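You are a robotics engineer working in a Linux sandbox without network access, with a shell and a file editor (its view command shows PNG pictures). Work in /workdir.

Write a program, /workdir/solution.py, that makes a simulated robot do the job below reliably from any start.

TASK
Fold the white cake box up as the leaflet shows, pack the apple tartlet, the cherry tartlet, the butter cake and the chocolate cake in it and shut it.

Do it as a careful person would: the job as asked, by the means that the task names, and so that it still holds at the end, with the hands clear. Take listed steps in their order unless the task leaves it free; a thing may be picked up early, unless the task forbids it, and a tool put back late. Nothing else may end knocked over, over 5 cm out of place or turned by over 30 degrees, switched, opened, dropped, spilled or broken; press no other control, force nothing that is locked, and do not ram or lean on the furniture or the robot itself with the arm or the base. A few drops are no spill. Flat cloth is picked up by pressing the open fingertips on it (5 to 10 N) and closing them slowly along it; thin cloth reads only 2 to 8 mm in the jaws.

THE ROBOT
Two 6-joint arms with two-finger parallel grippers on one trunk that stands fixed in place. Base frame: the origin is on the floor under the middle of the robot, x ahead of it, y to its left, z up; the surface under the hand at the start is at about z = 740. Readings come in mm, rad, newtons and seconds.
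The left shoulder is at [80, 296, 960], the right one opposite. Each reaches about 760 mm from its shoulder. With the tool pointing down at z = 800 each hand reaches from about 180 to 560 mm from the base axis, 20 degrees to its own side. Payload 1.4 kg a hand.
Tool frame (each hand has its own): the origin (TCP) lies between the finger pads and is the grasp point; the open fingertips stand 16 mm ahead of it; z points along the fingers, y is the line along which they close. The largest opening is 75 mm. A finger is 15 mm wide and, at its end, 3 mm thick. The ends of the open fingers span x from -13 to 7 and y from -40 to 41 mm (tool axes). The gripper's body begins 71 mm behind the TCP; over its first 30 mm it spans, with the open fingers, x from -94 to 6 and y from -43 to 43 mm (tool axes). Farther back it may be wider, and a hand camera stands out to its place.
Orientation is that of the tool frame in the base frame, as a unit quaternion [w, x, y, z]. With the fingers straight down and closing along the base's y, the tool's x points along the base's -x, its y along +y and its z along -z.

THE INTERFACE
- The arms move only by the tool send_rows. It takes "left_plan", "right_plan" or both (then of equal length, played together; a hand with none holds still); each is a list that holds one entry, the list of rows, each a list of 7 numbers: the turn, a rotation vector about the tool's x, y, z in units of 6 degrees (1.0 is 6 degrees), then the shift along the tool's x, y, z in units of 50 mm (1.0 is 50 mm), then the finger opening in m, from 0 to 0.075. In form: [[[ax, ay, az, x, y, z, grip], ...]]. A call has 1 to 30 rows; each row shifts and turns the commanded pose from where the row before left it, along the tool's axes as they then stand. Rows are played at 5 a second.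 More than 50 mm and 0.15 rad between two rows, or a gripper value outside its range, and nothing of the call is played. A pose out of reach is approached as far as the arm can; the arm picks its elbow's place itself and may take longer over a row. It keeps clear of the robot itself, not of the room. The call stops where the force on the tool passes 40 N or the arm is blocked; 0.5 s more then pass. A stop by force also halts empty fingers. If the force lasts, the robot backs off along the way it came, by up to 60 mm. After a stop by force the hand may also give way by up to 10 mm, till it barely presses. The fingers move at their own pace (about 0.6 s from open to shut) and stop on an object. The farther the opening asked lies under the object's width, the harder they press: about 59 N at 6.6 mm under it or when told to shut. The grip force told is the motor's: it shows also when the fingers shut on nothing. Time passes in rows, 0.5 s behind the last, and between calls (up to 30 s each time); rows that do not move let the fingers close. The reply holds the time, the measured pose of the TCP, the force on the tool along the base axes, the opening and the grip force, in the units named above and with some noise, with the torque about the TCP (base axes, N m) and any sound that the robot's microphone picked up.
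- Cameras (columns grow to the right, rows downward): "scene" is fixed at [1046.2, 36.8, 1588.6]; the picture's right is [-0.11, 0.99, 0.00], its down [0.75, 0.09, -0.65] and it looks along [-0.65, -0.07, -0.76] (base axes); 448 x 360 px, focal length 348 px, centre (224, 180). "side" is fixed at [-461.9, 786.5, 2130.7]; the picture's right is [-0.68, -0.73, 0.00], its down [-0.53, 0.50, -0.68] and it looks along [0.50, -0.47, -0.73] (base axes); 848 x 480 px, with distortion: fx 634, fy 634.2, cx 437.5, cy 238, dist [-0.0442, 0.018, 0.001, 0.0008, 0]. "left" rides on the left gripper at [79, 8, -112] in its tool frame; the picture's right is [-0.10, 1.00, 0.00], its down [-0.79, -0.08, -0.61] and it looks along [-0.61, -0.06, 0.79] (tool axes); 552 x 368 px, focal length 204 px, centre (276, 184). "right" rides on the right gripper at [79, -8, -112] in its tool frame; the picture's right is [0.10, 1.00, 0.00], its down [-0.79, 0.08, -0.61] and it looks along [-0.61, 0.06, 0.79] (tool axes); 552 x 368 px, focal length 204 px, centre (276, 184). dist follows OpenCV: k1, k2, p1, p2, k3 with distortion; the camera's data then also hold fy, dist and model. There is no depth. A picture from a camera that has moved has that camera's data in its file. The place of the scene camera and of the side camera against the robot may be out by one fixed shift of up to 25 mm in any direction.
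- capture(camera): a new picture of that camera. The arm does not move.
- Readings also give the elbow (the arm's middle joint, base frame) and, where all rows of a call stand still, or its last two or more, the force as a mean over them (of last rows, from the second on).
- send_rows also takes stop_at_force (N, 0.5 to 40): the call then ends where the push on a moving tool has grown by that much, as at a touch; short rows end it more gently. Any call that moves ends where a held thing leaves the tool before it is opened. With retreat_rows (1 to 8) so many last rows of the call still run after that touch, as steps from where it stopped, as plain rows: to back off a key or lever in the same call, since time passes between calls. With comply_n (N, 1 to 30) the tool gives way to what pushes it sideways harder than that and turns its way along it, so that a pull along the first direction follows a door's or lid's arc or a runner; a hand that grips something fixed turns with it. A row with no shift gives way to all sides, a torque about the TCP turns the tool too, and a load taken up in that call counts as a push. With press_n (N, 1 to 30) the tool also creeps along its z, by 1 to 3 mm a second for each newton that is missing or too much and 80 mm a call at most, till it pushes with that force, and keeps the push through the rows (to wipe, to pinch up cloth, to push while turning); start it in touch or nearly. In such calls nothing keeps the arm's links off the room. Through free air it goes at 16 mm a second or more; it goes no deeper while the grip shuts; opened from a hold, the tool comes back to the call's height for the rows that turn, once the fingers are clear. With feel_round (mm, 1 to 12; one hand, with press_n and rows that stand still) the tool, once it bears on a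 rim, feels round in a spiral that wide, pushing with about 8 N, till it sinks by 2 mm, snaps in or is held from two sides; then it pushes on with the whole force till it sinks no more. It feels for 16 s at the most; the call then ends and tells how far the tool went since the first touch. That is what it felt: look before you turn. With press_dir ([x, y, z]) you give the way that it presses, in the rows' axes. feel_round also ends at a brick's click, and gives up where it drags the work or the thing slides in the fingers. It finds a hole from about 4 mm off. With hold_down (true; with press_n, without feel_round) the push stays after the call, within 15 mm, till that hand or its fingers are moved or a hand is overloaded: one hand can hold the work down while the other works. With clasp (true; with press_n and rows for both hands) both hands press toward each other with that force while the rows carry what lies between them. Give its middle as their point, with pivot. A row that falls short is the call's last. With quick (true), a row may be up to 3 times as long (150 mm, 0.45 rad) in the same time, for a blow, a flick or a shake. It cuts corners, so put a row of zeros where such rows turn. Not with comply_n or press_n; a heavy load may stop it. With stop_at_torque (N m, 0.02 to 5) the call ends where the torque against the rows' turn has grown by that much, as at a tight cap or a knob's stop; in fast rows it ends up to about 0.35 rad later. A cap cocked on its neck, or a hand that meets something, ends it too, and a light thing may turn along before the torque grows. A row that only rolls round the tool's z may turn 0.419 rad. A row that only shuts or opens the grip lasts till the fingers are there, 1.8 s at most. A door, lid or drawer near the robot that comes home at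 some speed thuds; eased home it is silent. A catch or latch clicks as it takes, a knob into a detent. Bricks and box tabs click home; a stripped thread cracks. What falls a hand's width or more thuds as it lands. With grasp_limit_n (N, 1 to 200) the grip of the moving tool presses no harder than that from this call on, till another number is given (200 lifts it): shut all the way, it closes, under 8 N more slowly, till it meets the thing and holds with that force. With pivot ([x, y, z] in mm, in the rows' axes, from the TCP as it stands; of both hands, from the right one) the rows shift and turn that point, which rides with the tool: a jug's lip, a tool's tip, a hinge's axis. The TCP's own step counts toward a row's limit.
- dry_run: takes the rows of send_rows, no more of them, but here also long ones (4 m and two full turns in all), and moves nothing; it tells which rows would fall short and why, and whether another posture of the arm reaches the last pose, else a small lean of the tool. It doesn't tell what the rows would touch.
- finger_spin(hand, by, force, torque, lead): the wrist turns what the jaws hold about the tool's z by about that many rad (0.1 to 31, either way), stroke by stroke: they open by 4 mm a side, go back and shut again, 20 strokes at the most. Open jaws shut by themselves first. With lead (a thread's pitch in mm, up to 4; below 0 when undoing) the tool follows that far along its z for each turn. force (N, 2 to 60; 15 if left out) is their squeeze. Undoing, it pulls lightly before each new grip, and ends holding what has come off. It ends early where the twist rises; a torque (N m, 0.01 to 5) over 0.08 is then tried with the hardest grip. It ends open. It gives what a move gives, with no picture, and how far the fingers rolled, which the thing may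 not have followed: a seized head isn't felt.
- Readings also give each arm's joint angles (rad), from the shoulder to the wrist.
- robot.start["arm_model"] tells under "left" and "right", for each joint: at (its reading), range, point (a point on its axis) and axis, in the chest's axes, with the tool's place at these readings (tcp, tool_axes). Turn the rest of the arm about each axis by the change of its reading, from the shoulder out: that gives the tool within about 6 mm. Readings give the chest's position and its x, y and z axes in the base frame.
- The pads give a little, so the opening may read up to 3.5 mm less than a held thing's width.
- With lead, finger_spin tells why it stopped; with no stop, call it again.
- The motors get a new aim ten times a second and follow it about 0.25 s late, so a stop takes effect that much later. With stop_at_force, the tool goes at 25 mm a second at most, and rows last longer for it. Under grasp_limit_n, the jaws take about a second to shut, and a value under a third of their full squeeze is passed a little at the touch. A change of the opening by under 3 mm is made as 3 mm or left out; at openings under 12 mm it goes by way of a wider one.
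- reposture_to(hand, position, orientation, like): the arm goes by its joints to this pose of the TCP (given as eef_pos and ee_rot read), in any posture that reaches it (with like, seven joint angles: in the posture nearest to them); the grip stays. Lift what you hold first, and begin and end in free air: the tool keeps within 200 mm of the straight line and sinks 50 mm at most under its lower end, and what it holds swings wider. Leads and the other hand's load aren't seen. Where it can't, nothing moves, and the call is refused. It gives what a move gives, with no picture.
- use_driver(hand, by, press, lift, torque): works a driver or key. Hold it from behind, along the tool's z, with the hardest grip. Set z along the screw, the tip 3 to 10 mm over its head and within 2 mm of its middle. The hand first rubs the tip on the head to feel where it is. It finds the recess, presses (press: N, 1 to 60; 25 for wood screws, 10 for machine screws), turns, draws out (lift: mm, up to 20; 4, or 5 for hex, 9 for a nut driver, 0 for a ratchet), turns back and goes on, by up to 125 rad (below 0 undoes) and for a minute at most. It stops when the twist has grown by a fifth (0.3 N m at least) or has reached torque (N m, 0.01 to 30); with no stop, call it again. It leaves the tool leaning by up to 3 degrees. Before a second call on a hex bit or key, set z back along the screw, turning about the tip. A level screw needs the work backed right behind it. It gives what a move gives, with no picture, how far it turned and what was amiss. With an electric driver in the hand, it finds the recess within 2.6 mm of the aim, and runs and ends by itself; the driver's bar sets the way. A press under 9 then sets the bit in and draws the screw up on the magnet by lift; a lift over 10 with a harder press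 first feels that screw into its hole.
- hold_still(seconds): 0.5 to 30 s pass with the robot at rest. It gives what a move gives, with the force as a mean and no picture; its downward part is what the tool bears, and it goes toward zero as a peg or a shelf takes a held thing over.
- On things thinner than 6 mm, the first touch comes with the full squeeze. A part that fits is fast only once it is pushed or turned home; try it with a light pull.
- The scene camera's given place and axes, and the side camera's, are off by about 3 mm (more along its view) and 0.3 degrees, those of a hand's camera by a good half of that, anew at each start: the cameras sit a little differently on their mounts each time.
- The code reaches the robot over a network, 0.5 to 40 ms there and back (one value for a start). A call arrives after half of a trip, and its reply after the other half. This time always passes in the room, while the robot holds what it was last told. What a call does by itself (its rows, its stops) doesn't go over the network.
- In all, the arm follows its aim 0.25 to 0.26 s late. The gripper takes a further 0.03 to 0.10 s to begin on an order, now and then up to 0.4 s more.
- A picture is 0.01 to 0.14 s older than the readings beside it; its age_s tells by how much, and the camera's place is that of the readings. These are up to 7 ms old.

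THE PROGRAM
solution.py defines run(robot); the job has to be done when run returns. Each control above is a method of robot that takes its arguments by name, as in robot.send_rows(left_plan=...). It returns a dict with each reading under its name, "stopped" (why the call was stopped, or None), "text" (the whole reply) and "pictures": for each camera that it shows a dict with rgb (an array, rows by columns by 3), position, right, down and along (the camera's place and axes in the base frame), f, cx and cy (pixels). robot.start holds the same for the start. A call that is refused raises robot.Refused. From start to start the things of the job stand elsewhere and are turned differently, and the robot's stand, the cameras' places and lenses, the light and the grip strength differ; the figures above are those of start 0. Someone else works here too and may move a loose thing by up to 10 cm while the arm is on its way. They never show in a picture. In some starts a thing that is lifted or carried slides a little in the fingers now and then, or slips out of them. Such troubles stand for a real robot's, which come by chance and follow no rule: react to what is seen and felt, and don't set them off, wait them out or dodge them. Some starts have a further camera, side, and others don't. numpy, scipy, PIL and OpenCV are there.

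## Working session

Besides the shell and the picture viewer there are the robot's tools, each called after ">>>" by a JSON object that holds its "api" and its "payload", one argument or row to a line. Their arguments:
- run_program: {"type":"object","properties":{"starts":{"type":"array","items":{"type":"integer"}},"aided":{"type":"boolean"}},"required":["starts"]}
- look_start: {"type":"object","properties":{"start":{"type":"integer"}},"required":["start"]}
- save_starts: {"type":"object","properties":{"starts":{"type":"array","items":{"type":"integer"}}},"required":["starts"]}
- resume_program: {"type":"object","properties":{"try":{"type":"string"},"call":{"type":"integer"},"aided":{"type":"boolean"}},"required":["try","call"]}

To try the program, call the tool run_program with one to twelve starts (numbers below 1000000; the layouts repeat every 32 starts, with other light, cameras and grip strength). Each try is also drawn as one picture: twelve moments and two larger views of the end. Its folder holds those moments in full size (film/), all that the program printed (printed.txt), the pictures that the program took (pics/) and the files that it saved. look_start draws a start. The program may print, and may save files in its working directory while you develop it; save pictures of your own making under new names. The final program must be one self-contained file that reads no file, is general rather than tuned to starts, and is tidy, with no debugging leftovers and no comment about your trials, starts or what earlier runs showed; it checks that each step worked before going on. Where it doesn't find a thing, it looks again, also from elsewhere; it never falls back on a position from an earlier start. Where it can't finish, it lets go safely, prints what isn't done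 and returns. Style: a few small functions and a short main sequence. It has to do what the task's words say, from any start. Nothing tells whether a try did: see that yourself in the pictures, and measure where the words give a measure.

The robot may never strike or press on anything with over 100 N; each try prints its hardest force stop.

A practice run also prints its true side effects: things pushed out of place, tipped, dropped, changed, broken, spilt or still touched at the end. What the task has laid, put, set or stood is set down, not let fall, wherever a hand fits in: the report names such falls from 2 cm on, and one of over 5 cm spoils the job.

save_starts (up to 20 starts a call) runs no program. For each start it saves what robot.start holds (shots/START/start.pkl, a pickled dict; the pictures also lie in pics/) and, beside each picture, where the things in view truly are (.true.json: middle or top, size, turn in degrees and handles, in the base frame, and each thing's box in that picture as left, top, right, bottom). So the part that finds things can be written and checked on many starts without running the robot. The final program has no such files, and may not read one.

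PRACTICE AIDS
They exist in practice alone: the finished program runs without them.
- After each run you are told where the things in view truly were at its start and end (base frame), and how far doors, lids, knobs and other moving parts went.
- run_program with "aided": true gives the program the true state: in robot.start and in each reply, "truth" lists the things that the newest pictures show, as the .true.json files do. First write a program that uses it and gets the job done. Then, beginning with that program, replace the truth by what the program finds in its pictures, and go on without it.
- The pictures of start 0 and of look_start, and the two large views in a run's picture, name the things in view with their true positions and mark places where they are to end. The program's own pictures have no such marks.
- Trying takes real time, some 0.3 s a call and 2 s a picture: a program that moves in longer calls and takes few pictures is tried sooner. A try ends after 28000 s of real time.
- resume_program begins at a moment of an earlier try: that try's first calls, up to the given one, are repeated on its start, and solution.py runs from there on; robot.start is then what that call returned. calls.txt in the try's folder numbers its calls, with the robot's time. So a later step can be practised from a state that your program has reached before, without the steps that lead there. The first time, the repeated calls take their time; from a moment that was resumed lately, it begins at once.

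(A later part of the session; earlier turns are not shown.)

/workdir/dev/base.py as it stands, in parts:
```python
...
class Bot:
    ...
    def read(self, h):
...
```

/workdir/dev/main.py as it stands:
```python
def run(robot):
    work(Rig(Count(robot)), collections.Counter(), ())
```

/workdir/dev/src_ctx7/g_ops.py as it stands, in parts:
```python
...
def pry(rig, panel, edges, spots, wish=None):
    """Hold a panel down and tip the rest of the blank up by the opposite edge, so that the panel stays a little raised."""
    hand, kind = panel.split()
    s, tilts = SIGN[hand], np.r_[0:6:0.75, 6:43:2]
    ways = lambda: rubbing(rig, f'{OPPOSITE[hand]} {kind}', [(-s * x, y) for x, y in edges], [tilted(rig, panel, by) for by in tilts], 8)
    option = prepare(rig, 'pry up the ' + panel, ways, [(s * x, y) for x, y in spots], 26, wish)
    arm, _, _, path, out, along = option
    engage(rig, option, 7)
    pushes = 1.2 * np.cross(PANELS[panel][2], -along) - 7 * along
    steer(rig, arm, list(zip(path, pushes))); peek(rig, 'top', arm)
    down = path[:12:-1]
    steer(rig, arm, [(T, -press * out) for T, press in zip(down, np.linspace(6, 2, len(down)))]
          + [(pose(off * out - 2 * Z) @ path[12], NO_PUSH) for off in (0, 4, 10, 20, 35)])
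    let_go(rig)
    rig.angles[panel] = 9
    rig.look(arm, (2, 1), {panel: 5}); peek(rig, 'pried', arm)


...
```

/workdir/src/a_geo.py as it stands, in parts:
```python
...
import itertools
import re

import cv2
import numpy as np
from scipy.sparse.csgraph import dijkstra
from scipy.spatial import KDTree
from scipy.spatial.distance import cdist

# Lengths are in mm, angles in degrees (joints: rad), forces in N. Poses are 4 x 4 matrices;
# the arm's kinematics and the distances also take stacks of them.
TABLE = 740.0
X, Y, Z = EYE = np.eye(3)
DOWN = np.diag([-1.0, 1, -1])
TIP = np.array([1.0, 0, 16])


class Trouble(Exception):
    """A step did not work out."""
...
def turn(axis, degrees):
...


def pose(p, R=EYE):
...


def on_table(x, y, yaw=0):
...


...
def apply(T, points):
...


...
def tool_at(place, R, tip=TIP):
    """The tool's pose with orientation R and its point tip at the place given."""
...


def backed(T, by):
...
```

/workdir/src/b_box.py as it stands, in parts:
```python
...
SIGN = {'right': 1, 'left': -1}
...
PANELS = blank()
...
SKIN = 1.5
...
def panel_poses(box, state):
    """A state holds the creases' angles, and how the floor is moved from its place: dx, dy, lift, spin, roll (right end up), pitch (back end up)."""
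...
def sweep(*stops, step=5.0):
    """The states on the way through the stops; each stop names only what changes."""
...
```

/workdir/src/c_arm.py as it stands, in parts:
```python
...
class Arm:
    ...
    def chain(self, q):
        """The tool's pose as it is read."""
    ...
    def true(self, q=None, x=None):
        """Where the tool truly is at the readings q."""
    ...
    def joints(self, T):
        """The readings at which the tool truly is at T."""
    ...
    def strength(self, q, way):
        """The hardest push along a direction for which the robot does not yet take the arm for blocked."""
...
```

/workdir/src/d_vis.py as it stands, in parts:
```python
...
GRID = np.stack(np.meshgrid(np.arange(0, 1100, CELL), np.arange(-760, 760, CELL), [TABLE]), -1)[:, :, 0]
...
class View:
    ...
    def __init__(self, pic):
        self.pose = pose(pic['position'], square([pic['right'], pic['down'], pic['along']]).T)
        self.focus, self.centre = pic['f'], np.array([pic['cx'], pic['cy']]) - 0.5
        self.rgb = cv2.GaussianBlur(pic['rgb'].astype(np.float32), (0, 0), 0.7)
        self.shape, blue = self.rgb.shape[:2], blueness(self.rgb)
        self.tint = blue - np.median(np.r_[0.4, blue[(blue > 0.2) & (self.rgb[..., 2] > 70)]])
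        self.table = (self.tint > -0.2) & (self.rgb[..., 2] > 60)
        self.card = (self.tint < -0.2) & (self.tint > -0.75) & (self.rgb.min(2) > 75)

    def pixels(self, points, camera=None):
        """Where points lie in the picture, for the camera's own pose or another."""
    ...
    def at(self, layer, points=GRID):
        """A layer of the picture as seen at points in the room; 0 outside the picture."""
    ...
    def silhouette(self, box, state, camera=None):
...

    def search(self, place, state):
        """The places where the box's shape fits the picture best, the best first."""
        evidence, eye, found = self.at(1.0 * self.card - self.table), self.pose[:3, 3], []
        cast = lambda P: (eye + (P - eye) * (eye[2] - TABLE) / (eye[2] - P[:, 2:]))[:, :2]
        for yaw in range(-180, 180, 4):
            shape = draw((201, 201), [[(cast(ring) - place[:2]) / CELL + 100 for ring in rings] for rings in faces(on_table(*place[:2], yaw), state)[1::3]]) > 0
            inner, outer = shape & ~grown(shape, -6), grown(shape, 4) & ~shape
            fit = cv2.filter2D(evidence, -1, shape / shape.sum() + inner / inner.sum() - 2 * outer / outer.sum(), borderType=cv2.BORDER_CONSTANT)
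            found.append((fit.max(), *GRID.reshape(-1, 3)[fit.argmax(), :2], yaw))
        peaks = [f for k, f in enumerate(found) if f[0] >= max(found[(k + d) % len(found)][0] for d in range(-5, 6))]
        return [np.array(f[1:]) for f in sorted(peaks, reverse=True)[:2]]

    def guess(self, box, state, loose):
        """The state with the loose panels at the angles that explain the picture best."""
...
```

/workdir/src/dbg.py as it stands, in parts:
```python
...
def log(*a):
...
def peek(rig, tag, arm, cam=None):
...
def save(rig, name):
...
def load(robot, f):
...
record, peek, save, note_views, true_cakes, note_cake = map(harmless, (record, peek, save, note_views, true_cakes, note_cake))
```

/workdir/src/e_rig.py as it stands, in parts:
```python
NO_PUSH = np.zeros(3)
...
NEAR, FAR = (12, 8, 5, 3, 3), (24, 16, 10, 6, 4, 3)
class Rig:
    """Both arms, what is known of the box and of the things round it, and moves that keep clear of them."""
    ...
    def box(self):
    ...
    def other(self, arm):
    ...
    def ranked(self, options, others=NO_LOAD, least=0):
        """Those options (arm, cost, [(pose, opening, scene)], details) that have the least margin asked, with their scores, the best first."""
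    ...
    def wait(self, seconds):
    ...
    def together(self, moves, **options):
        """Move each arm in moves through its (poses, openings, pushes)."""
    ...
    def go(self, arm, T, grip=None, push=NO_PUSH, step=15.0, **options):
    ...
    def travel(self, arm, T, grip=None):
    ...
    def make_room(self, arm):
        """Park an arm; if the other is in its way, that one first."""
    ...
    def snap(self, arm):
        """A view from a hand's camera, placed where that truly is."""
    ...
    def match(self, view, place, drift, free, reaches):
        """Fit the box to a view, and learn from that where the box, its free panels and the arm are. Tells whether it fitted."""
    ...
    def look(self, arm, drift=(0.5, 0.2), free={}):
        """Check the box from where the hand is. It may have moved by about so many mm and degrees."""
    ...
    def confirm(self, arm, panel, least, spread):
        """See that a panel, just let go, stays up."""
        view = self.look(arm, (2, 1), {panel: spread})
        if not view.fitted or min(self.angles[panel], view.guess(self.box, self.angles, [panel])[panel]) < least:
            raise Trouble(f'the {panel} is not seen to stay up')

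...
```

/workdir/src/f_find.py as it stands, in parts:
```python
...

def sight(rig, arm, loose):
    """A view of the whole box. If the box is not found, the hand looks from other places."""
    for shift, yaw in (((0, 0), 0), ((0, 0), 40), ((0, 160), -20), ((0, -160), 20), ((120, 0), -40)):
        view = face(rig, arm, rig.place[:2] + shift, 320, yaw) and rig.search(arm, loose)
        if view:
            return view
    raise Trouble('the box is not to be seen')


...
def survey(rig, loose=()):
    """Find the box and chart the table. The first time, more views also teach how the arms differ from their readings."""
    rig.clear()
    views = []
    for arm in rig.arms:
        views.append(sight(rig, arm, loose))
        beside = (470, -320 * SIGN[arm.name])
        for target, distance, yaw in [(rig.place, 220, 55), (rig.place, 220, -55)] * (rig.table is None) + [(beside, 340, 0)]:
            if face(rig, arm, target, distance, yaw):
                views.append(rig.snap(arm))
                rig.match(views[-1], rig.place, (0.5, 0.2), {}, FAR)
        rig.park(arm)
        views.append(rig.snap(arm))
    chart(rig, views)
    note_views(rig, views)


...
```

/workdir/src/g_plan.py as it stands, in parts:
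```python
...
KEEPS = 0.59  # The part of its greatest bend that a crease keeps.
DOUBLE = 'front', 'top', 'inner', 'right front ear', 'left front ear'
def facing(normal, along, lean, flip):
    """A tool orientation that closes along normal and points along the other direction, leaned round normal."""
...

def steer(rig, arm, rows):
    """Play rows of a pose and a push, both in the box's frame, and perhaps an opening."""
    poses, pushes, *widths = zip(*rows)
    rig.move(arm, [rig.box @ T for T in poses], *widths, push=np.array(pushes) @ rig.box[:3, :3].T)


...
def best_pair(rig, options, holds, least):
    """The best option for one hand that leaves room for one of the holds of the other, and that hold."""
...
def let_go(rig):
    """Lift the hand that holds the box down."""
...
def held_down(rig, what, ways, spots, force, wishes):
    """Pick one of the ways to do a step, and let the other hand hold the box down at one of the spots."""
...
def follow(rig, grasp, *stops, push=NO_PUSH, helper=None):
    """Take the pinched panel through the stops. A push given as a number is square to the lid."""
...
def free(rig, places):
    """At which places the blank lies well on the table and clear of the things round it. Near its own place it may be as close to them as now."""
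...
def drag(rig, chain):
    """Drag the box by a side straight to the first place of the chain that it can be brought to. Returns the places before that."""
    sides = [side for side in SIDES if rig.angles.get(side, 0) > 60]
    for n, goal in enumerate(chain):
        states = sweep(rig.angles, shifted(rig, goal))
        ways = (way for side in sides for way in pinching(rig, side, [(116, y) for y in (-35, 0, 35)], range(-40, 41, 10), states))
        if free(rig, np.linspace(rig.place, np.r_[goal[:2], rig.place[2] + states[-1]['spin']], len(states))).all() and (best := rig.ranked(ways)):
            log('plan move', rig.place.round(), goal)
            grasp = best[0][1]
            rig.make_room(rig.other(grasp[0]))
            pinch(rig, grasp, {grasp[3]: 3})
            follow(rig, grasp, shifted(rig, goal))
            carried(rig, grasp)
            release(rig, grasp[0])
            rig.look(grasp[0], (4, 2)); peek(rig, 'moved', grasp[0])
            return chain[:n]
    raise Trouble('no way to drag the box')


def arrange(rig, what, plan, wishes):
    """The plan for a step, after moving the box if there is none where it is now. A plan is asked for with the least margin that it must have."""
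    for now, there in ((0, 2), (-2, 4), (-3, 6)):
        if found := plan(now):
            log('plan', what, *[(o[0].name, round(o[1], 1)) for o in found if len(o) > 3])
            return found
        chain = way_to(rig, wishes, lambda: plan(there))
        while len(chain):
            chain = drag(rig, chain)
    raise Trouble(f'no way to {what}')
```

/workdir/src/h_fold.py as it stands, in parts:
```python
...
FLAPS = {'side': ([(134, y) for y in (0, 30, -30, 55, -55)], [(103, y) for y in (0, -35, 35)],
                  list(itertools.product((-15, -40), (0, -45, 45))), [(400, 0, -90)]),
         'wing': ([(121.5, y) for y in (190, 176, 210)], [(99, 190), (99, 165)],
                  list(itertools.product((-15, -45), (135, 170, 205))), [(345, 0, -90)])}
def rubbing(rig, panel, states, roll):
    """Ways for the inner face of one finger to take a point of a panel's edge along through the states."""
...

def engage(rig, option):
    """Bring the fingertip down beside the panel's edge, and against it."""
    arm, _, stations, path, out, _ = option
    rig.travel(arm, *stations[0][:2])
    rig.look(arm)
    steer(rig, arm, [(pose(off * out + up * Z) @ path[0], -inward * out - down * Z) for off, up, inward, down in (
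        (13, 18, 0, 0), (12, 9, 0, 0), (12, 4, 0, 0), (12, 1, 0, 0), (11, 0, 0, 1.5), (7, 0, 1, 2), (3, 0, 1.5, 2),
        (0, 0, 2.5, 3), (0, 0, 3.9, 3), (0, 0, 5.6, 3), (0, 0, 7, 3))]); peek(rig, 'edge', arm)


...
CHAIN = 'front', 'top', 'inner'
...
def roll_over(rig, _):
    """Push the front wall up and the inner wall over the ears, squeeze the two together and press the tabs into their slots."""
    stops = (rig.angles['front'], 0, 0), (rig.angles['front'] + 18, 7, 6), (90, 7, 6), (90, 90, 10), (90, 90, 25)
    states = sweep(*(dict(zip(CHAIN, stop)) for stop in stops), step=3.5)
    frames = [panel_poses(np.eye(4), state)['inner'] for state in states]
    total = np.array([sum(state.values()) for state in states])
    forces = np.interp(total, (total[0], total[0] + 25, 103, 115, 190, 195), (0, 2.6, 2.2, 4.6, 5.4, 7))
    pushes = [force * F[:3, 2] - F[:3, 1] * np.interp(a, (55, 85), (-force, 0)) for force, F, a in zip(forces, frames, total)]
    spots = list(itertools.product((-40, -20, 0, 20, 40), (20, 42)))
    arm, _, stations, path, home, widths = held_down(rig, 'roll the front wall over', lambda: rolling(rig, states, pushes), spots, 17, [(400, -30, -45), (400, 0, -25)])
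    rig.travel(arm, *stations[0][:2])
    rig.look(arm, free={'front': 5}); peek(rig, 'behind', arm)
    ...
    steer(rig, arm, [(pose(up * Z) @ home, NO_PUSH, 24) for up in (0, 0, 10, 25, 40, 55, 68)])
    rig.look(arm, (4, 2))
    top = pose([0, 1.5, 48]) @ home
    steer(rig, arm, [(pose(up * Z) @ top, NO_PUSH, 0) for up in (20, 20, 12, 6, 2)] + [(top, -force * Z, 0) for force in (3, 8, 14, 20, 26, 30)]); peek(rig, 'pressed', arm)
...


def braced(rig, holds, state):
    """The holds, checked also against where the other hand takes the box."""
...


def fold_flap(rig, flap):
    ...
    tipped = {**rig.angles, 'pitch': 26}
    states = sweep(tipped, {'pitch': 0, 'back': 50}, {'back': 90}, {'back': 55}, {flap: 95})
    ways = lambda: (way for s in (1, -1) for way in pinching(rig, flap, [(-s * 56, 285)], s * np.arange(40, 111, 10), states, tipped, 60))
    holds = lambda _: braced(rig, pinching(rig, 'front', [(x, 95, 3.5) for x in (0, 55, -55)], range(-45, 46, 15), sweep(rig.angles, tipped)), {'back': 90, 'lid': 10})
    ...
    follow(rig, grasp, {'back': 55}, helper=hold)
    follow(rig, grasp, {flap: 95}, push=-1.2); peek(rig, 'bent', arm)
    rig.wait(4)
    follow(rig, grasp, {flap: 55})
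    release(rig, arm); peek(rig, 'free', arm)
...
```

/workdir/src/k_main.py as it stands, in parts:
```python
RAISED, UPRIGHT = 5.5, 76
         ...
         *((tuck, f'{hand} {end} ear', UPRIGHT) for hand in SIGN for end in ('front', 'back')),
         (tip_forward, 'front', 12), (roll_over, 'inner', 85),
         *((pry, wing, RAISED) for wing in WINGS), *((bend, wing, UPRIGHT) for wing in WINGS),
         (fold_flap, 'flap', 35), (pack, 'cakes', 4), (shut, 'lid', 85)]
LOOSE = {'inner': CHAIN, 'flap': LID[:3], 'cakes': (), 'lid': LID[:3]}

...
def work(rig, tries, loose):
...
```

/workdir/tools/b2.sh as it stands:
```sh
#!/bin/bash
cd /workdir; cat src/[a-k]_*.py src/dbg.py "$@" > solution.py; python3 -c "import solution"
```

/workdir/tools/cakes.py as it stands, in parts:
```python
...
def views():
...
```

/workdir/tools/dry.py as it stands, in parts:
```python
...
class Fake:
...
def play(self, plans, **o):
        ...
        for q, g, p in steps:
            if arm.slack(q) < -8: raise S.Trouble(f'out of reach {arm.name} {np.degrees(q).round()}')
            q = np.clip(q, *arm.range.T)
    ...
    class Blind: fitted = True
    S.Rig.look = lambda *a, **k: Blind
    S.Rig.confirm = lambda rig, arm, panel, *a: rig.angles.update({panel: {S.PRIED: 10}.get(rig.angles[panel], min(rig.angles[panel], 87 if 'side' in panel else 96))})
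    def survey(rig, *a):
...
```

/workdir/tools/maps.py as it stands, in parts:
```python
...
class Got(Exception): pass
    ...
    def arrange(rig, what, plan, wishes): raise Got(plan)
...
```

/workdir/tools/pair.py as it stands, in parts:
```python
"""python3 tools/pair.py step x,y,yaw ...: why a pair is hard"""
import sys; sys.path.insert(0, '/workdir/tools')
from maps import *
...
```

```bash
cd /workdir && cp -r src dev/src_ctx9a && python3 - <<'EOF'
import re
def sub(f, a, b, n=1):
    s = open(f).read(); assert s.count(a) >= 1, (f, a); open(f, 'w').write(s.replace(a, b) if n == 0 else s.replace(a, b, n))
def func(f, name, new, indent=''):
    s = open(f).read()
    m = re.search(rf'^{indent}def {name}\(.*?(?=^{indent}def |^{indent[:-4] if indent else ""}[A-Za-z]|\Z)', s, re.S | re.M) if not indent else re.search(rf'^{indent}def {name}\(.*?(?=^{indent}def |^\S|\Z)', s, re.S | re.M)
    tail = m[0][len(m[0].rstrip('\n')):]
    open(f, 'w').write(s[:m.start()] + (new.strip('\n') + tail if new else '') + s[m.end():])
open('tools/ed.py', 'w').write('''import re
def sub(f, a, b):
    f = '/workdir/src/' + f + '.py'
    s = open(f).read(); assert s.count(a) == 1, (f, s.count(a), a); open(f, 'w').write(s.replace(a, b))
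def func(f, name, new, indent=''):
    """Replace a function (or a method, with indent) by new text."""
    f = '/workdir/src/' + f + '.py'
    s = open(f).read()
    m = re.search(rf'^{indent}def {name}\\(.*?\\n(?=^{indent}def |^\\S|\\Z)', s, re.S | re.M)
    tail = m[0][len(m[0].rstrip('\\n')):]
    open(f, 'w').write(s[:m.start()] + (new.strip('\\n') + tail if new else '') + s[m.end():])
''')
EOF
cat > /tmp/p.py <<'EOF'
import sys; sys.path.insert(0, '/workdir/tools')
from ed import *
# ---- A: bend
sub('h_fold', "def engage(rig, option):", "def engage(rig, option, force):")
sub('h_fold', "(0, 0, 2.5, 3), (0, 0, 3.9, 3), (0, 0, 5.6, 3), (0, 0, 7, 3))])", "*((0, 0, inward, 3) for inward in np.linspace(2.5, force, 4)))])")
sub('h_fold', "    engage(rig, option)\n    steer(rig, arm, list(zip(path, 1.2", "    engage(rig, option, 7)\n    steer(rig, arm, list(zip(path, 1.2")
func('h_fold', 'bend', '''
def bend(rig, panel):
    """Push a raised panel over with a fingertip, well past upright, and let its crease set there."""
    hand, kind = panel.split()
    (_, _, spots, wishes), now, top, force = FLAPS[kind], rig.angles[panel], 160 if kind == 'side' else 155, 4.3
    bends = np.r_[np.arange(now, 40, 2.5), np.arange(top, max(40, now), -4)[::-1]]
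    option = held_down(rig, 'bend the ' + panel, lambda: rubbing(rig, panel, [{panel: a} for a in bends], 25), [(SIGN[hand] * x, y) for x, y in spots], 26, wishes)
    arm, _, _, path, out, along = option
    normal = np.cross(PANELS[panel][2], along)
    ways = normal * np.interp(bends, (65, 90), (1, 1.33))[:, None] - along * np.interp(bends, (9, 65), (1.5, 0))[:, None]
    engage(rig, option, np.interp(now, (10, 30), (5.5, 2.5)))
    cuts = np.unique(np.r_[0, np.searchsorted(bends, (60, 90, 120, 140)), len(bends)])
    for start, end in zip(cuts, cuts[1:]):
        for first in (start, end - 1, end - 1):
            steer(rig, arm, list(zip(path[first:end], force * ways[first:end])))
            lag = arm.lag(rig.box[:3, :3] @ normal[end - 1]); log('   at', bends[end - 1], 'force', force, 'lag', lag)
            force = max(force + 0.6 * lag, 4.3 * (bends[end - 1] < 110))
            if lag < 1.5:
                break
    peek(rig, f'bent {force:.1f}', arm)
    rig.wait(6)
    rest = KEEPS * top
    back = np.flatnonzero(bends > rest - 8)[::-2]
    steer(rig, arm, [(path[k], force * ways[k] * max(0, bends[k] - rest) / (top - rest)) for k in back]
          + [(pose(off * out + up * Z) @ path[back[-1]], NO_PUSH) for off, up in ((6, 4), (12, 15), (15, 30), (15, 45))])
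    let_go(rig); peek(rig, 'set', arm)
    rig.angles[panel] = 88
    rig.confirm(arm, panel, UPRIGHT, 8)
''')
# ---- B: roll over, lock
s = open('/workdir/src/h_fold.py').read()
a = s.index("    rig.look(arm, (4, 2))\n    top = pose([0, 1.5, 48])"); b = s.index("def braced")
s = s[:a] + '''    let_go(rig); peek(rig, f'standing {rig.clicks}', arm)
    rig.look(arm, (4, 2))


def locking(rig):
    """Ways to set the shut fingertips crosswise on the front wall."""
    scene = rig.scene(DOUBLE)
    for arm, x, lean, flip in itertools.product(rig.arms, (0, 35, -35), range(-30, 31, 10), (1, -1)):
        T = tool_at([x, -68, 50], turn(Y, lean) @ facing(X, -Z, 0, flip))
        force = min(30, arm.strength(arm.joints(rig.box @ T), -Z))
        yield arm, abs(lean) / 3 + abs(x) / 10 + 30 - force, [(rig.box @ pose(up * Z) @ T, 0, scene) for up in (40, 0)], T, force


def lock(rig, tabs):
    """Press the inner wall down till its tabs click into their slots."""
    arm, _, stations, T, force = arrange(rig, 'press the tabs home', lambda least: first(rig.ranked(locking(rig), least=least)), [(400, -30, -45)])
    rig.make_room(rig.other(arm))
    rig.travel(arm, *stations[0][:2])
    rig.look(arm)
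    steer(rig, arm, [(pose(up * Z) @ T, NO_PUSH) for up in (30, 20, 12, 6, 2)] + [(T, -part * force * Z) for part in (0.1, 0.25, 0.45, 0.65, 0.85, 1)]); peek(rig, 'pressed', arm)
    rig.wait(3)
    steer(rig, arm, [(pose(up * Z) @ T, -part * force * Z) for up, part in ((0, 0.6), (0, 0.3), (0, 0), (15, 0), (40, 0))]); peek(rig, f'locked {rig.clicks}', arm)
    rig.look(arm, (2, 1))
    # A wall that bears three presses and stays up is home, even if a click was not heard.
    rig.angles[tabs] = rig.angles.get(tabs, 0) + max(rig.clicks, 0.7)
    rig.clicks = 0


''' + s[b:]
s = s.replace('''"""Push the front wall up and the inner wall over the ears, squeeze the two together and press the tabs into their slots."""''', '''"""Push the front wall up and the inner wall over the ears, and squeeze the two together."""''')
open('/workdir/src/h_fold.py', 'w').write(s)
sub('g_plan', "def steer(rig, arm, rows):", '''def first(ranking):
    return ranking[0][1] if ranking else None


def steer(rig, arm, rows):''')
sub('h_fold', "for first in (start, end - 1, end - 1):\n            steer(rig, arm, list(zip(path[first:end], force * ways[first:end])))", "for k in (start, end - 1, end - 1):\n            steer(rig, arm, list(zip(path[k:end], force * ways[k:end])))")
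sub('g_plan', "log('plan', what, *[(o[0].name, round(o[1], 1)) for o in found if len(o) > 3])", "log('plan', what, *[(o[0].name, round(o[1], 1)) for o in ([found] if isinstance(found[0], Arm) else found) if len(o) > 3])")
sub('k_main', "(roll_over, 'inner', 85),", "(roll_over, 'front', 80), (lock, 'tabs', 2),")
sub('k_main', "LOOSE = {'inner': CHAIN,", "LOOSE = {'front': CHAIN, 'tabs': CHAIN,")
sub('h_fold', "{flap: 95})\n    ways", "{flap: 106})\n    ways")
sub('h_fold', "follow(rig, grasp, {flap: 95}, push=-1.2)", "follow(rig, grasp, {flap: 106}, push=-1.2)")
sub('h_fold', "follow(rig, grasp, {flap: 55})", "follow(rig, grasp, {flap: 61})")
# ---- D: guess over several views
func('d_vis', 'guess', '', '    ')
s = open('/workdir/src/d_vis.py').read().rstrip('\n')
s += '''


def likeliest(views, box, state, loose):
    """The state with the loose panels at the angles that explain the pictures best. Panels that hang together are varied together."""
    worth = lambda s: sum(view.evidence[view.silhouette(box, s) > 0].sum() - 3 * sum(abs(s.get(n, 0) - state.get(n, 0)) for n in loose) for view in views)
    best = state
    for names, step in [(pair, 10) for pair in zip(loose, loose[1:])] + [([name], 3) for name in loose]:
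        best = max([best] + [{**best, **dict(zip(names, angles))} for angles in itertools.product(range(0, 101, step), repeat=len(names))], key=worth)
    return best
'''
open('/workdir/src/d_vis.py', 'w').write(s)
sub('d_vis', "(self.rgb.min(2) > 75)\n", "(self.rgb.min(2) > 75)\n        self.evidence = 1.0 * self.card - self.table\n")
sub('d_vis', '''    def search(self, place, state):
        """The places where the box's shape fits the picture best, the best first."""
        evidence, eye, found = self.at(1.0 * self.card - self.table), self.pose[:3, 3], []
        cast = lambda P: (eye + (P - eye) * (eye[2] - TABLE) / (eye[2] - P[:, 2:]))[:, :2]''', '''    def search(self, place, state, within):
        """The places within a distance of this one where the box's shape fits the picture best, the best first."""
        evidence, eye, found = self.at(self.evidence), self.pose[:3, 3], []
        cast = lambda P: (eye + (P - eye) * (eye[2] - TABLE) / np.maximum(eye[2] - P[:, 2:], 20))[:, :2]''')
sub('d_vis', "shape / shape.sum() + inner / inner.sum() - 2 * outer / outer.sum(), borderType=cv2.BORDER_CONSTANT)\n", "sum(k * part / (1 + part.sum()) for k, part in ((1, shape), (1, inner), (-2, outer))), borderType=cv2.BORDER_CONSTANT)\n            fit -= 9 * (np.linalg.norm(GRID[..., :2] - place[:2], axis=-1) > within)\n")
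sub('e_rig', "view.guess(self.box, self.angles, [panel])[panel]", "likeliest([view], self.box, self.angles, [panel])[panel]")
func('e_rig', 'search', '''
    def search(self, arm, loose, earlier):
        """Find the box wherever it is in the hand's picture, and, with the earlier views, how its loose panels stand."""
        view, angles, known = self.snap(arm), self.angles, self.table is not None
        for place, drift in [(self.place, (5, 2))] * known + [(place, (60, 15)) for place in view.search(self.place, angles, 170 if known else 400)]:
            self.angles = likeliest([*earlier, view], on_table(*place), angles, loose)
            if self.match(view, place, drift, dict.fromkeys(loose, 4 if earlier else 8), FAR):
                return view
        self.angles = angles
''', '    ')
sub('f_find', "def sight(rig, arm, loose):", "def sight(rig, arm, loose, earlier):")
sub('f_find', "rig.search(arm, loose)", "rig.search(arm, loose, earlier)")
sub('f_find', "sight(rig, arm, loose))", "sight(rig, arm, loose, views))")
sub('f_find', "                rig.match(views[-1], rig.place, (0.5, 0.2), {}, FAR)\n", "                if not loose:\n                    rig.match(views[-1], rig.place, (0.5, 0.2), {}, FAR)\n")
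EOF
python3 /tmp/p.py && tools/b2.sh dev/main.py && echo ok
```

```text
ok
```

```bash
cd /workdir && cat > src/j_shut.py <<'EOF'


LID = 'back', 'lid', 'flap', 'right wing', 'left wing', 'right back ear', 'left back ear'
BEAK = turn(X, 45) @ np.c_[Y, X, -Z]
CUP, POKE = 50, 26  # How far from their creases the lid and the flap are pushed.
FED = {'back': 88, 'lid': 67, 'flap': 101}, {'lid': 80}


def cupping(state, lean, flip, spare=0):
    """The open hand with one fingertip on the lid and, once that is well over, the other behind the back wall: pose, opening, lever."""
    F = panel_poses(np.eye(4), state)['lid']
    lever, angle = np.interp(state['back'] + state['lid'], (95, 130), (118, CUP)), np.radians(max(state['lid'], 55))
    span = CUP * np.sin(angle) + 2, CUP * np.cos(angle) + 15
    R = turn(X, -np.degrees(np.arctan2(span[1], span[0]))) @ facing(Y, -Z, lean, flip)
    width = min(np.hypot(*span) + spare, 75)
    return tool_at(apply(F, [0, 120.7 + lever, -SKIN - 5 * abs(R[2, 0])]), R, TIP - flip * width / 2 * Y), width, lever


def shutting(rig, states):
    """Ways to bring the lid over."""
    scenes = {k: rig.scene(LID, **states[k]) for k in np.linspace(0, len(states) - 1, 8).astype(int)}
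    for arm, lean, flip in itertools.product(rig.arms, (0, -12, 12, -24, 24), (1, -1)):
        stations = [(*cupping(states[k], lean, flip, 20)[:2], scenes[k]) for k in scenes]
        stations = [(pose([0, 30, up]) @ stations[0][0], *stations[0][1:]) for up in (45, 0)] + stations
        yield arm, abs(lean) / 3, [(rig.box @ T, *rest) for T, *rest in stations], (lean, flip)


def poking(state, rest):
    """The shut fingers, set steeper than they rest, with their foremost corner against the flap."""
    F = panel_poses(np.eye(4), state)['flap']
    return tool_at(apply(F, [0, 259 + POKE, -SKIN]), rest[:3, :3] @ turn(Y, -20), [6, 0, 16])


def tucking(rig, lids, flaps):
    """Ways for the shut fingers to lie on the front wall while the lid comes over, and then to push the flap in."""
    scenes = [rig.scene(DOUBLE, **state) for state in lids[::5]]
    for arm, swivel in itertools.product(rig.arms, (0, 10, -10, 20, -20)):
        T = tool_at([0, -70.5, 48], turn(Z, swivel) @ BEAK, [-10, 0, 10])
        stations = [(pose([0, -20, 40]) @ T, scenes[0])] + [(pose(6 * Z) @ T, scene) for scene in scenes]
        stations += [(pose([0, -20, 45]) @ poking(flaps[0], T), scenes[-1])]
        stations += [(poking(state, T), rig.scene(('lid', 'flap', *DOUBLE), **state)) for state in flaps[::5]]
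        yield arm, abs(swivel) / 4, [(rig.box @ T, 0, scene) for T, scene in stations], T


def bring_over(rig, arm, style, lids):
    """Push the back wall up and the lid over, with as much force as the fingertip turns out to need, and set the other behind the wall."""
    start, more = cupping(lids[0], *style, 20)[0], 0
    steer(rig, arm, [(pose([0, y, z]) @ start, NO_PUSH, 75) for y, z in ((30, 30), (30, 15), (30, 0), (20, 0), (10, 0))])
    for part in [*np.array_split(lids, 4), lids[-1:]]:
        rows = []
        for state in part:
            T, width, lever = cupping(state, *style, 20)
            normal = panel_poses(np.eye(4), state)['lid'][:3, 2]
            moment = 200 * min(1, 0.2 + (state['back'] + state['lid'] - lids[0]['back'] - lids[0]['lid']) / 40)
            rows.append((T, (moment / (lever + 47 * (state['back'] < 90)) + more) * normal, width))
        steer(rig, arm, rows)
        more = np.clip(more + 0.6 * arm.lag(rig.box[:3, :3] @ normal), -2, 3); log('   more', more)
    peek(rig, 'over', arm)
    steer(rig, arm, [(T, rows[-1][1], width) for T, width, _ in (cupping(state, *style, spare) for spare in (12, 8, 4, 0, 0))])
    rig.angles = state; peek(rig, 'cupped', arm)


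def rim_height(rig, arm, loose):
    """Look how the lid stands, and tell how high its front edge is."""
    if not rig.search(arm, loose, []):
        raise Trouble('the lid is not to be seen')
    return apply(panel_poses(np.eye(4), rig.angles)['lid'], 259 * Y)[2]


def feed_in(rig, arm, style, helper, rest):
    """One hand pushes the flap in while the other lowers the lid, till the flap is behind the front wall."""
    sent = rig.angles['lid']
    rig.travel(helper, rig.box @ pose([0, -20, 45]) @ poking(rig.angles, rest))
    rim_height(rig, helper, ['lid', 'flap'])
    seen, B, more = rig.angles, rig.box[:3, :3], np.zeros(3)
    ahead, states = np.clip(sent - seen['lid'], -6, 6), sweep(seen, *FED, step=3)
    steer(rig, helper, [(pose([0, -by, 2.5 * by]) @ poking(seen, rest), NO_PUSH) for by in (14, 10, 7, 4, 2)]); peek(rig, 'touch', helper)

    def rows(state, fade=1, off=0):
        frames = panel_poses(np.eye(4), state)
        poke = 170 / POKE * (state['flap'] - seen['flap']) / (103 - seen['flap']) * frames['flap'][:3, 2] + more
        push = np.interp(state['flap'] + state['lid'], (0, 150, 170), (2, 2, 5.5)) * frames['lid'][:3, 2]
        T, width, _ = cupping({'back': 90, 'lid': state['back'] + state['lid'] - 90 + ahead}, *style)
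        return ((rig.box @ T, width, B @ [0, min(push[1], -0.7 * fade * poke[1]), push[2]]),
                (rig.box @ pose([0, -off, 0]) @ poking(state, rest), 0, fade * B @ poke))

    def play(steps):
        rig.together({hand: tuple(zip(*column)) for hand, column in zip((arm, helper), zip(*steps))})

    for n, part in enumerate(np.array_split(states, 7) + [states[-1:] * 2] * 4):
        play([rows(state) for state in part])
        rig.angles = part[-1]; peek(rig, f'flap {more}', helper)
        if n >= 6 and rim_height(rig, helper, ['lid']) < 84:
            break
        more += [0, *(0.5 * helper.lag(B @ way) for way in (Y, Z))] if n < 6 else [0, 0.7, -0.7]
    else:
        raise Trouble('the flap does not go in')
    play([rows(states[-1], fade, off) for fade, off in ((0.6, 0), (0.3, 2), (0, 5), (0, 12), (0, 20), (0, 30))]); peek(rig, 'out', helper)


def shut(rig, _):
    """Bring the lid over while the box is held by its front wall, feed the flap in and press the lid home."""
    lids = sweep({'lid': 0, **rig.angles}, {'back': 90, 'lid': max(8, rig.angles.get('lid', 0))}, {'lid': 58}, step=4)
    flaps = sweep(lids[-1], *FED, step=3)
    plan = lambda least: best_pair(rig, shutting(rig, lids + flaps[::3]), lambda _: tucking(rig, lids, flaps), least)
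    (arm, _, stations, style), (helper, _, posts, rest) = arrange(rig, 'shut the lid', plan, [(390, 0, 0), (460, 0, 0)])
    rig.make_room(arm)
    rig.travel(helper, *posts[0][:2])
    rig.look(helper)
    steer(rig, helper, [(pose(up * Z) @ rest, NO_PUSH) for up in (30, 20, 12, 6, 2)] + [(rest, -force * Z) for force in (2, 5, 8, 10)]); peek(rig, 'holding', helper)
    rig.travel(arm, *stations[0][:2])
    bring_over(rig, arm, style, lids)
    steer(rig, helper, [(rest, -5 * Z)] + [(pose([0, y, z]) @ rest, NO_PUSH) for y, z in ((0, 0), (0, 5), (-15, 8), (-30, 8), (-45, 8))])
    feed_in(rig, arm, style, helper, rest)
    T = pose([0, 16, 2]) @ rest
    rig.go(helper, rig.box @ pose([0, -45, 45]) @ T)
    steer(rig, helper, [(pose([0, y, z]) @ T, -force * Z) for y, z, force in (
        (-20, 45, 0), (0, 45, 0), (0, 35, 0), (0, 26, 1), (0, 18, 3), (0, 10, 4), (0, 4, 5), (0, 0, 7), (0, 0, 12))]); peek(rig, 'home', helper)
    rig.go(arm, backed(arm.true(arm.aim), 50), 75)
    rig.wait(8)
    steer(rig, helper, [(pose(z * Z) @ T, -force * Z) for z, force in ((0, 8), (0, 4), (0, 0), (5, 0), (15, 0), (30, 0), (50, 0))]); peek(rig, 'shut', helper)
    rig.angles.update(back=88, lid=93, flap=86)
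    survey(rig, ['back', 'lid'])
EOF
sed -i "s/(fold_flap, 'flap', 35)/(fold_flap, 'flap', 20)/" src/k_main.py
tools/b2.sh dev/main.py && time python3 tools/dry.py 20 5 26 13
```

```text
20: TROUBLE out of reach right [ 29.  77.  14.  91.  88. -41.] @12 after move [340. -0. -90.] [420. -25. -20.] @11 at [420. -25. -20.] sim 668s cpu 12s moves 5multiprocessing.pool.RemoteTraceback: 
"""
Traceback (most recent call last):
  File "/workdir/tools/dry.py", line 84, in one
    with contextlib.redirect_stdout(text): S.run(r)
                                           ~~~~~^^^
  File "/workdir/solution.py", line 1637, in run
    work(Rig(Count(robot)), collections.Counter(), ())
    ~~~~^^^^^^^^^^^^^^^^^^^^^^^^^^^^^^^^^^^^^^^^^^^^^^
  File "/workdir/solution.py", line 1520, in work
    action(rig, part)
    ~~~~~~^^^^^^^^^^^
  File "/workdir/solution.py", line 1471, in shut
    feed_in(rig, arm, style, helper, rest)
    ~~~~~~~^^^^^^^^^^^^^^^^^^^^^^^^^^^^^^^
  File "/workdir/solution.py", line 1431, in feed_in
    rim_height(rig, helper, ['lid', 'flap'])
    ~~~~~~~~~~^^^^^^^^^^^^^^^^^^^^^^^^^^^^^^
  File "/workdir/solution.py", line 1422, in rim_height
    if not rig.search(arm, loose, []):
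           ~~~~~~~~~~^^^^^^^^^^^^^^^^
  File "/workdir/solution.py", line 749, in search
    for place, drift in [(self.place, (5, 2))] * known + [(place, (60, 15)) for place in view.search(self.place, angles, 170 if known else 400)]:
                                                                                         ^^^^^^^^^^^
AttributeError: type object 'V' has no attribute 'search'
"""

The above exception was the direct cause of the following exception:

Traceback (most recent call last):
  File "/workdir/tools/dry.py", line 96, in <module>
    for line in p.imap(one, ns): print(line, flush=True)
                ~~~~~~^^^^^^^^^
AttributeError: type object 'V' has no attribute 'search'

real	0m13.159s
user	0m25.288s
sys	0m0.422s
```

```bash
cd /workdir && cat > /tmp/p.py <<'EOF'
import sys; sys.path.insert(0, '/workdir/tools')
from ed import *
func('e_rig', 'search', '''
    def search(self, arm, loose, earlier):
        """Find the box wherever it is in the hand's picture, and, with the earlier views, how its loose panels stand."""
        view, angles, known = self.snap(arm), self.angles, self.table is not None
        for place in itertools.chain([self.place] * known, view.search(self.place, angles, 170 if known else 400)):
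            self.angles = likeliest([*earlier, view], on_table(*place), angles, loose)
            if self.match(view, place, (5, 2) if place is self.place else (60, 15), dict.fromkeys(loose, 4 if earlier else 8), FAR):
                return view
        self.angles = angles
''', '    ')
sub('d_vis', "        return [np.array(f[1:]) for f in sorted(peaks, reverse=True)[:2]]", "        yield from (np.array(f[1:]) for f in sorted(peaks, reverse=True)[:2])")
EOF
python3 /tmp/p.py; python3 - <<'EOF'
s = open('/workdir/tools/dry.py').read()
s = s.replace("    S.Rig.look = lambda *a, **k: Blind\n", "    S.Rig.look = S.Rig.search = lambda *a, **k: Blind\n")
s = s.replace("raise S.Trouble(f'out of reach {arm.name} {np.degrees(q).round()}')", "raise S.Trouble(f'out of reach {arm.name} {np.degrees(q).round()} ' + '<'.join(f.name for f in __import__('traceback').extract_stack()[::-1][2:6]))")
open('/workdir/tools/dry.py', 'w').write(s)
EOF
tools/b2.sh dev/main.py && time python3 tools/dry.py 20 5 26 13
```

```text
20: TROUBLE out of reach right [ 29.  77.  14.  91.  88. -41.] move<release<drag<arrange @12 after move [340. -0. -90.] [420. -25. -20.] @12 at [420. -25. -20.] sim 668s cpu 12s moves 5
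5: ok sim 1020s cpu 13s moves 6
26: ok sim 1015s cpu 7s moves 4
13: ok sim 1024s cpu 9s moves 4
real	0m22.731s
user	0m41.133s
sys	0m0.627s
```

```bash
cd /workdir && cat > /tmp/p.py <<'EOF'
import sys; sys.path.insert(0, '/workdir/tools')
from ed import *
sub('g_plan', "        if free(rig, np.linspace(", "        ways = ((arm, cost, stations + [(backed(stations[-1][0], 35), *stations[-1][1:])], *rest) for arm, cost, stations, *rest in ways)\n        if free(rig, np.linspace(")
EOF
python3 /tmp/p.py; cat > dev/r.py <<'EOF'
def run(robot):
    rig = load(robot, RESUME)
    tries = collections.Counter()
    if ONLY:
        for action, part in ONLY:
            log('STEP', action, part); globals()[action](rig, part); save(rig, action)
    else:
        work(rig, tries, None)
EOF
cat > tools/r.sh <<'EOF'
#!/bin/bash
# r.sh 046_start20/17 "[('shut','lid')]"
cd /workdir; echo "RESUME, ONLY = '$1', ${2:-None}" > /tmp/res.py; tools/b2.sh /tmp/res.py dev/r.py; grep "SAVED $(basename $1) " runs/$(dirname $1)/log.txt
EOF
chmod +x tools/r.sh; tools/b2.sh dev/main.py && python3 tools/dry.py 20; tools/r.sh 046_start20/17
```

```text
20: ok sim 988s cpu 12s moves 5
SAVED 17 at call 473
```

```bash
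cd /workdir && tools/r.sh 046_start20/17 "[('shut','lid')]"
```

```text
SAVED 17 at call 473
```

>>> {"api": "resume_program", "payload": {
  "try": "046_start20",
  "call": 473,
  "aided": true
}}

```text
start 20: the program ran to its end; ended at 1076 s after 73 calls; force stops 0; side effects: none; picture: runs/047_start20/film.png
truly, at the start (base frame, mm): white cake box middle [403.0, 38.0, 741.0], turned -104.0 degrees; apple tartlet middle [360.0, 291.0, 757.0], turned 1.0 degrees; white cake box inside top [405.0, 38.0, 743.0], turned -104.0 degrees; cherry tartlet middle [359.0, 377.0, 757.0], turned 41.0 degrees; butter cake middle [294.0, -331.0, 757.0], turned -6.0 degrees; chocolate cake middle [380.0, -324.0, 757.0], turned 34.0 degrees; white cake box right side middle [377.0, -69.0, 741.0], turned to 0.0 degrees (shut 90.0, open 0.0); white cake box right front ear middle [280.0, -44.0, 741.0], turned to -0.0 degrees (shut 90.0, open 0.0); white cake box left front ear middle [333.0, 169.0, 741.0], turned to -0.0 degrees (shut 90.0, open 0.0); white cake box right back ear middle [471.0, -92.0, 741.0], turned to 0.0 degrees (shut 90.0, open 0.0); white cake box front wall middle [308.0, 62.0, 741.0], turned to -0.0 degrees (shut 90.0, open 0.0); white cake box wall top middle [282.0, 68.0, 741.0], turned to -0.0 degrees (shut 90.0, open 0.0); white cake box inner wall middle [257.0, 75.0, 741.0], turned to 0.0 degrees (shut 90.0, open 0.0); white cake box left side middle [430.0, 145.0, 741.0], turned to 0.0 degrees (shut 90.0, open 0.0); white cake box back wall middle [498.0, 15.0, 741.0], turned to -0.0 degrees (shut 90.0, open 0.0); tartlet board middle [359.0, 334.0, 744.0], turned 1.0 degrees
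truly, at the end (base frame, mm): white cake box middle [462.0, 4.0, 741.0], turned -1.0 degrees; apple tartlet middle [429.0, -18.0, 752.0], turned 96.0 degrees; cherry tartlet middle [426.0, 38.0, 752.0], turned 113.0 degrees; butter cake middle [497.0, 37.0, 752.0], turned -15.0 degrees; chocolate cake middle [499.0, -17.0, 752.0], turned 98.0 degrees; cake board middle [337.0, -327.0, 744.0], turned -86.0 degrees; tartlet board middle [359.0, 334.0, 744.0], turned 1.0 degrees; white cake box left back ear middle [402.0, 76.0, 765.0], turned to 89.4 degrees (shut 90.0, open 0.0); white cake box left front ear middle [403.0, -66.0, 765.0], turned to 89.6 degrees (shut 90.0, open 0.0); white cake box back wall middle [462.0, 79.0, 765.0], turned to 87.4 degrees (shut 90.0, open 0.0); white cake box wall top middle [461.0, -67.0, 789.0], turned to 88.2 degrees (shut 90.0, open 0.0); white cake box left lid wing middle [382.0, 9.0, 769.0], turned to 97.3 degrees (shut 90.0, open 0.0); white cake box front wall middle [461.0, -70.0, 765.0], turned to 89.4 degrees (shut 90.0, open 0.0); white cake box left side middle [375.0, 5.0, 765.0], turned to 89.4 degrees (shut 90.0, open 0.0); white cake box inner wall middle [461.0, -64.0, 766.0], turned to 92.3 degrees (shut 90.0, open 0.0); white cake box lid flap middle [461.0, -59.0, 766.0], turned to 84.3 degrees (shut 90.0, open 0.0)
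truly, parts that move: white cake box right side turns from 90 (shut) to 0 (open) degrees: 0 at the start, 0 to 145.6 on the way, 89.4 at the end; white cake box right front ear turns from 90 (shut) to 0 (open) degrees: -0 at the start, -26.3 to 150.8 on the way, 89.6 at the end; white cake box left front ear turns from 90 (shut) to 0 (open) degrees: -0 at the start, -30.8 to 154.3 on the way, 89.6 at the end; white cake box right back ear turns from 90 (shut) to 0 (open) degrees: 0 at the start, -26.2 to 156.2 on the way, 91.9 at the end; white cake box front wall turns from 90 (shut) to 0 (open) degrees: -0 at the start, -2.6 to 90.6 on the way, 89.4 at the end; white cake box wall top turns from 90 (shut) to 0 (open) degrees: -0 at the start, -0.2 to 97.2 on the way, 88.2 at the end; white cake box inner wall turns from 90 (shut) to 0 (open) degrees: 0 at the start, 0 to 108.2 on the way, 92.3 at the end; white cake box left side turns from 90 (shut) to 0 (open) degrees: 0 at the start, 0 to 147.4 on the way, 89.4 at the end
```

```bash
cd /workdir; tools/S "" 250
```

```text
STEP shut lid
plan move [369.  -2. -80.] [460.   0.   0.]
  look476 42 71 300 none
 479 pinched off [0.3 2.  0.1] [ 0.4 -0.2 -0.4] F [0.3 0.4 1.4] w 2.2 49.7 oF [-1.  -0.6 -0.5] | [371.  -6. 742. -81.   0.] bac=40.2
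  look482 144 161 316 [-1.4 -1.9 -1.3  0.   0.3 -0.5]  
 483 moved off [ 0.3  1.  -1. ] [ 0.1  0.6 -0.1] F [ 0.1 -0.1 -1.9] w 34.1 0.2 oF [ 0.4 -0.2 -0.2] | [462.   0. 741.  -1.   0.] bac=40.2 lw=98.0
plan shut the lid ('left', 0.0) ('right', 0.0)
  look485 148 158 197 [-1.  -1.9 -1.   0.1 -0.   0.3]  
 487 holding off [-0.7 -1.3 -1.1] [-0.6  0.4 -0.5] F [-0.6  0.2 11.4] w 0.0 36.0 oF [ 1.  -0.4  0.5] | [462.   0. 741.  -1.   0.] bac=40.2
RESYNC left [-0.3 -1.3  1.8 -2.  -0.3  0.7]
   more -0.1
   more -0.3
   more -0.9
   more -1.1
   more -1.3
 497 over off [-2.4 -6.   2.4] [-1.3  0.7 -0.6] F [-1.3  1.5  2.4] w 75.0 0.1 oF [-0.9 -0.3 11.6] | [462.   0. 741.  -1.   0.] bac=90.5 fla=52.6 lid=59.6
 499 cupped off [-2.1  1.3 -3.2] [ 0.2  1.1 -0.3] F [-0.6  2.2  1.2] w 60.5 0.3 oF [-0.9 -0.5 12.8] | [462.   0. 741.  -1.   0.] bac=90.5 fla=52.5 lid=62.6
  look502 180 188 190 [ 2.3  1.1  0.2  0.  -0.   0.3] lid:62.8/62.1 flap:49.9/52.5 
 504 touch off [1.7 0.2 3. ] [-0.  -0.3 -0.4] F [-1.   0.  -0.4] w 0.0 36.6 oF [-0.4  1.7  0.9] | [462.  -2. 741.  -1.   0.] bac=90.5 fla=52.5 lw=98.0 lid=62.0 rw=98.9
 506 flap [0. 0. 0.] off [-0.5 -1.5 -1.3] [-0.  -0.  -0.3] F [-1.2 -1.1  0.8] w 0.0 36.9 oF [1.8 0.9 1.1] | [462.  -2. 741.  -1.   0.] bac=90.5 fla=55.7 lw=98.0 lid=63.5 rw=98.9
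 508 flap [0.  0.2 0.1] off [-0.6 -2.2 -2.9] [-0.5  0.4 -0.5] F [-0.  -0.3  1. ] w 0.0 36.5 oF [-1.5  1.1  1.1] | [462.  -2. 741.  -1.   0.] bac=89.7 fla=65.0 lw=98.0 lid=66.2
 510 flap [0.  0.4 0.5] off [-1.  -0.7 -3.2] [-0.3  0.3 -0.3] F [-1.1 -2.7  1. ] w 0.0 36.7 oF [-0.2  2.9 -0.4] | [461.  -2. 741.  -1.   0.] bac=88.2 fla=77.7 lw=98.0 lid=68.0
 512 flap [0.  0.5 0.8] off [-1.3  1.6 -1.9] [ 0.1  0.2 -0.2] F [-1.  -3.1  2.5] w 0.0 36.7 oF [0.4 2.7 0.1] | [461.  -2. 741.  -1.   0.] bac=86.8 fla=88.8 lw=98.0 lid=69.1
 514 flap [0.  0.3 1. ] off [-0.   3.1  2.6] [ 0.6 -0.3 -0. ] F [-1.1 -5.6  1.4] w 0.0 36.8 oF [3.1 3.  1.3] | [461.  -1. 741.  -1.   0.] bac=84.9 fla=92.4 lw=97.9 lid=73.3
 516 flap [ 0.  -0.   0.7] off [1.9 4.8 6.6] [ 0.6 -0.6  0.2] F [ 0.3 -5.9  2.7] w 0.0 36.8 oF [-1.8  5.3  2.8] | [461.   2. 741.  -1.   0.] bac=85.7 fla=88.8 lw=97.4 lid=78.3
 518 flap [ 0.  -0.6  0. ] off [4.  3.6 6.6] [ 0.9 -0.9  0.3] F [-0.1 -4.8  1.6] w 0.0 36.4 oF [-1.8  3.9  2.8] | [461.   3. 741.  -1.   0.] bac=86.4 fla=91.8 lw=97.4 lid=83.4
  look519 116 125 144 [-0.3  5.   0.7 -0.  -0.1  0.6] lid:82.0/83.4 
 521 out off [ 0.8  0.8 -0.7] [-0.2 -0.2  0.2] F [-0.3  0.2 -0.5] w 0.0 36.5 oF [1.8 0.4 2.9] | [461.   4. 741.  -1.   0.] bac=86.7 fla=91.2 lw=97.3 lid=85.6
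 524 home off [-2.2 -4.  -5.4] [-2.9  1.  -0.7] F [-3.2 -1.2 14.3] w 0.0 36.5 oF [0.5 0.2 0.4] | [461.   4. 741.  -1.   0.] bac=87.4 fla=84.5 lw=97.3 lid=93.7
 528 shut off [ 0.9  0.5 -3.1] [-0.4 -0.3 -0.5] F [-0.5  0.1 -0.6] w 0.0 37.0 oF [ 0.7 -0.1 -0.7] | [462.   4. 741.  -1.   0.] bac=87.4 fla=84.3 lw=97.3 lid=93.8
  look533 181 239 295 [-1.4  0.6 -0.  -0.   0.4 -0.3] back:85.0/None lid:91.5/93.8 
RESYNC left [-0.1  1.3 -2.4  1.7 -0.4 -0.6]
  look541 241 266 343 [ 3.5  3.   3.1 -0.   0.1 -0.1] back:85.5/87.4 lid:85.0/93.8 
RESYNC left [-0.  -0.2  1.4 -0.6  0.2 -0.3]
survey [451.5   9.8   0.2] [462.   4. 741.  -1.   0.] low 1 tall 5
SAVED shut at call 546
```

```bash
cd /workdir && sed -i "s/(shut, 'lid', 85)/(shut, 'lid', 76)/" src/k_main.py
cat > tools/R <<'EOF'
#!/usr/bin/env python3
"""R NNN: one line or so per start of a run."""
import sys, glob, re, os
n = sys.argv[1] if sys.argv[1:] else sorted(os.listdir('/workdir/runs'))[-1][:3]
for d in sorted(glob.glob(f'/workdir/runs/{n}_*'), key=lambda d: int(d.split('start')[1])):
    L = open(d + '/log.txt').read().splitlines() if os.path.exists(d + '/log.txt') else []
    out, step = [], ''
    for l in L:
        if l.startswith('STEP'): step = ' '.join(l.split()[1:-1])
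        if l.startswith('SAVED'): num = l.split()[1]
        if l.startswith('TROUBLE'): out.append(f'[{num if step else ""} {step}: {l[8:]}]')
        if 'DEBUG ERROR' in l: out.append(l[:80])
    pr = open(d + '/printed.txt').read().strip().splitlines() if os.path.exists(d + '/printed.txt') else []
    print(d.split('start')[1], 'steps', sum(l.startswith('STEP') for l in L), 'moves', sum(l.startswith('plan move') for l in L), 'stops', sum(l.startswith('STOP') and 'left the tool' not in l for l in L), 'short', sum(l.startswith('SHORT') for l in L), ' '.join(out)[:600], '|', (pr[0] + ' .. ' + pr[-1] if pr else '')[:150])
EOF
chmod +x tools/R; tools/b2.sh dev/main.py; mkdir -p /tmp/dryc && cp solution.py /tmp/dryc/ && (python3 tools/dry.py > /tmp/dry_all.txt 2>&1 &); sleep 3
```

```text
(no output)
```

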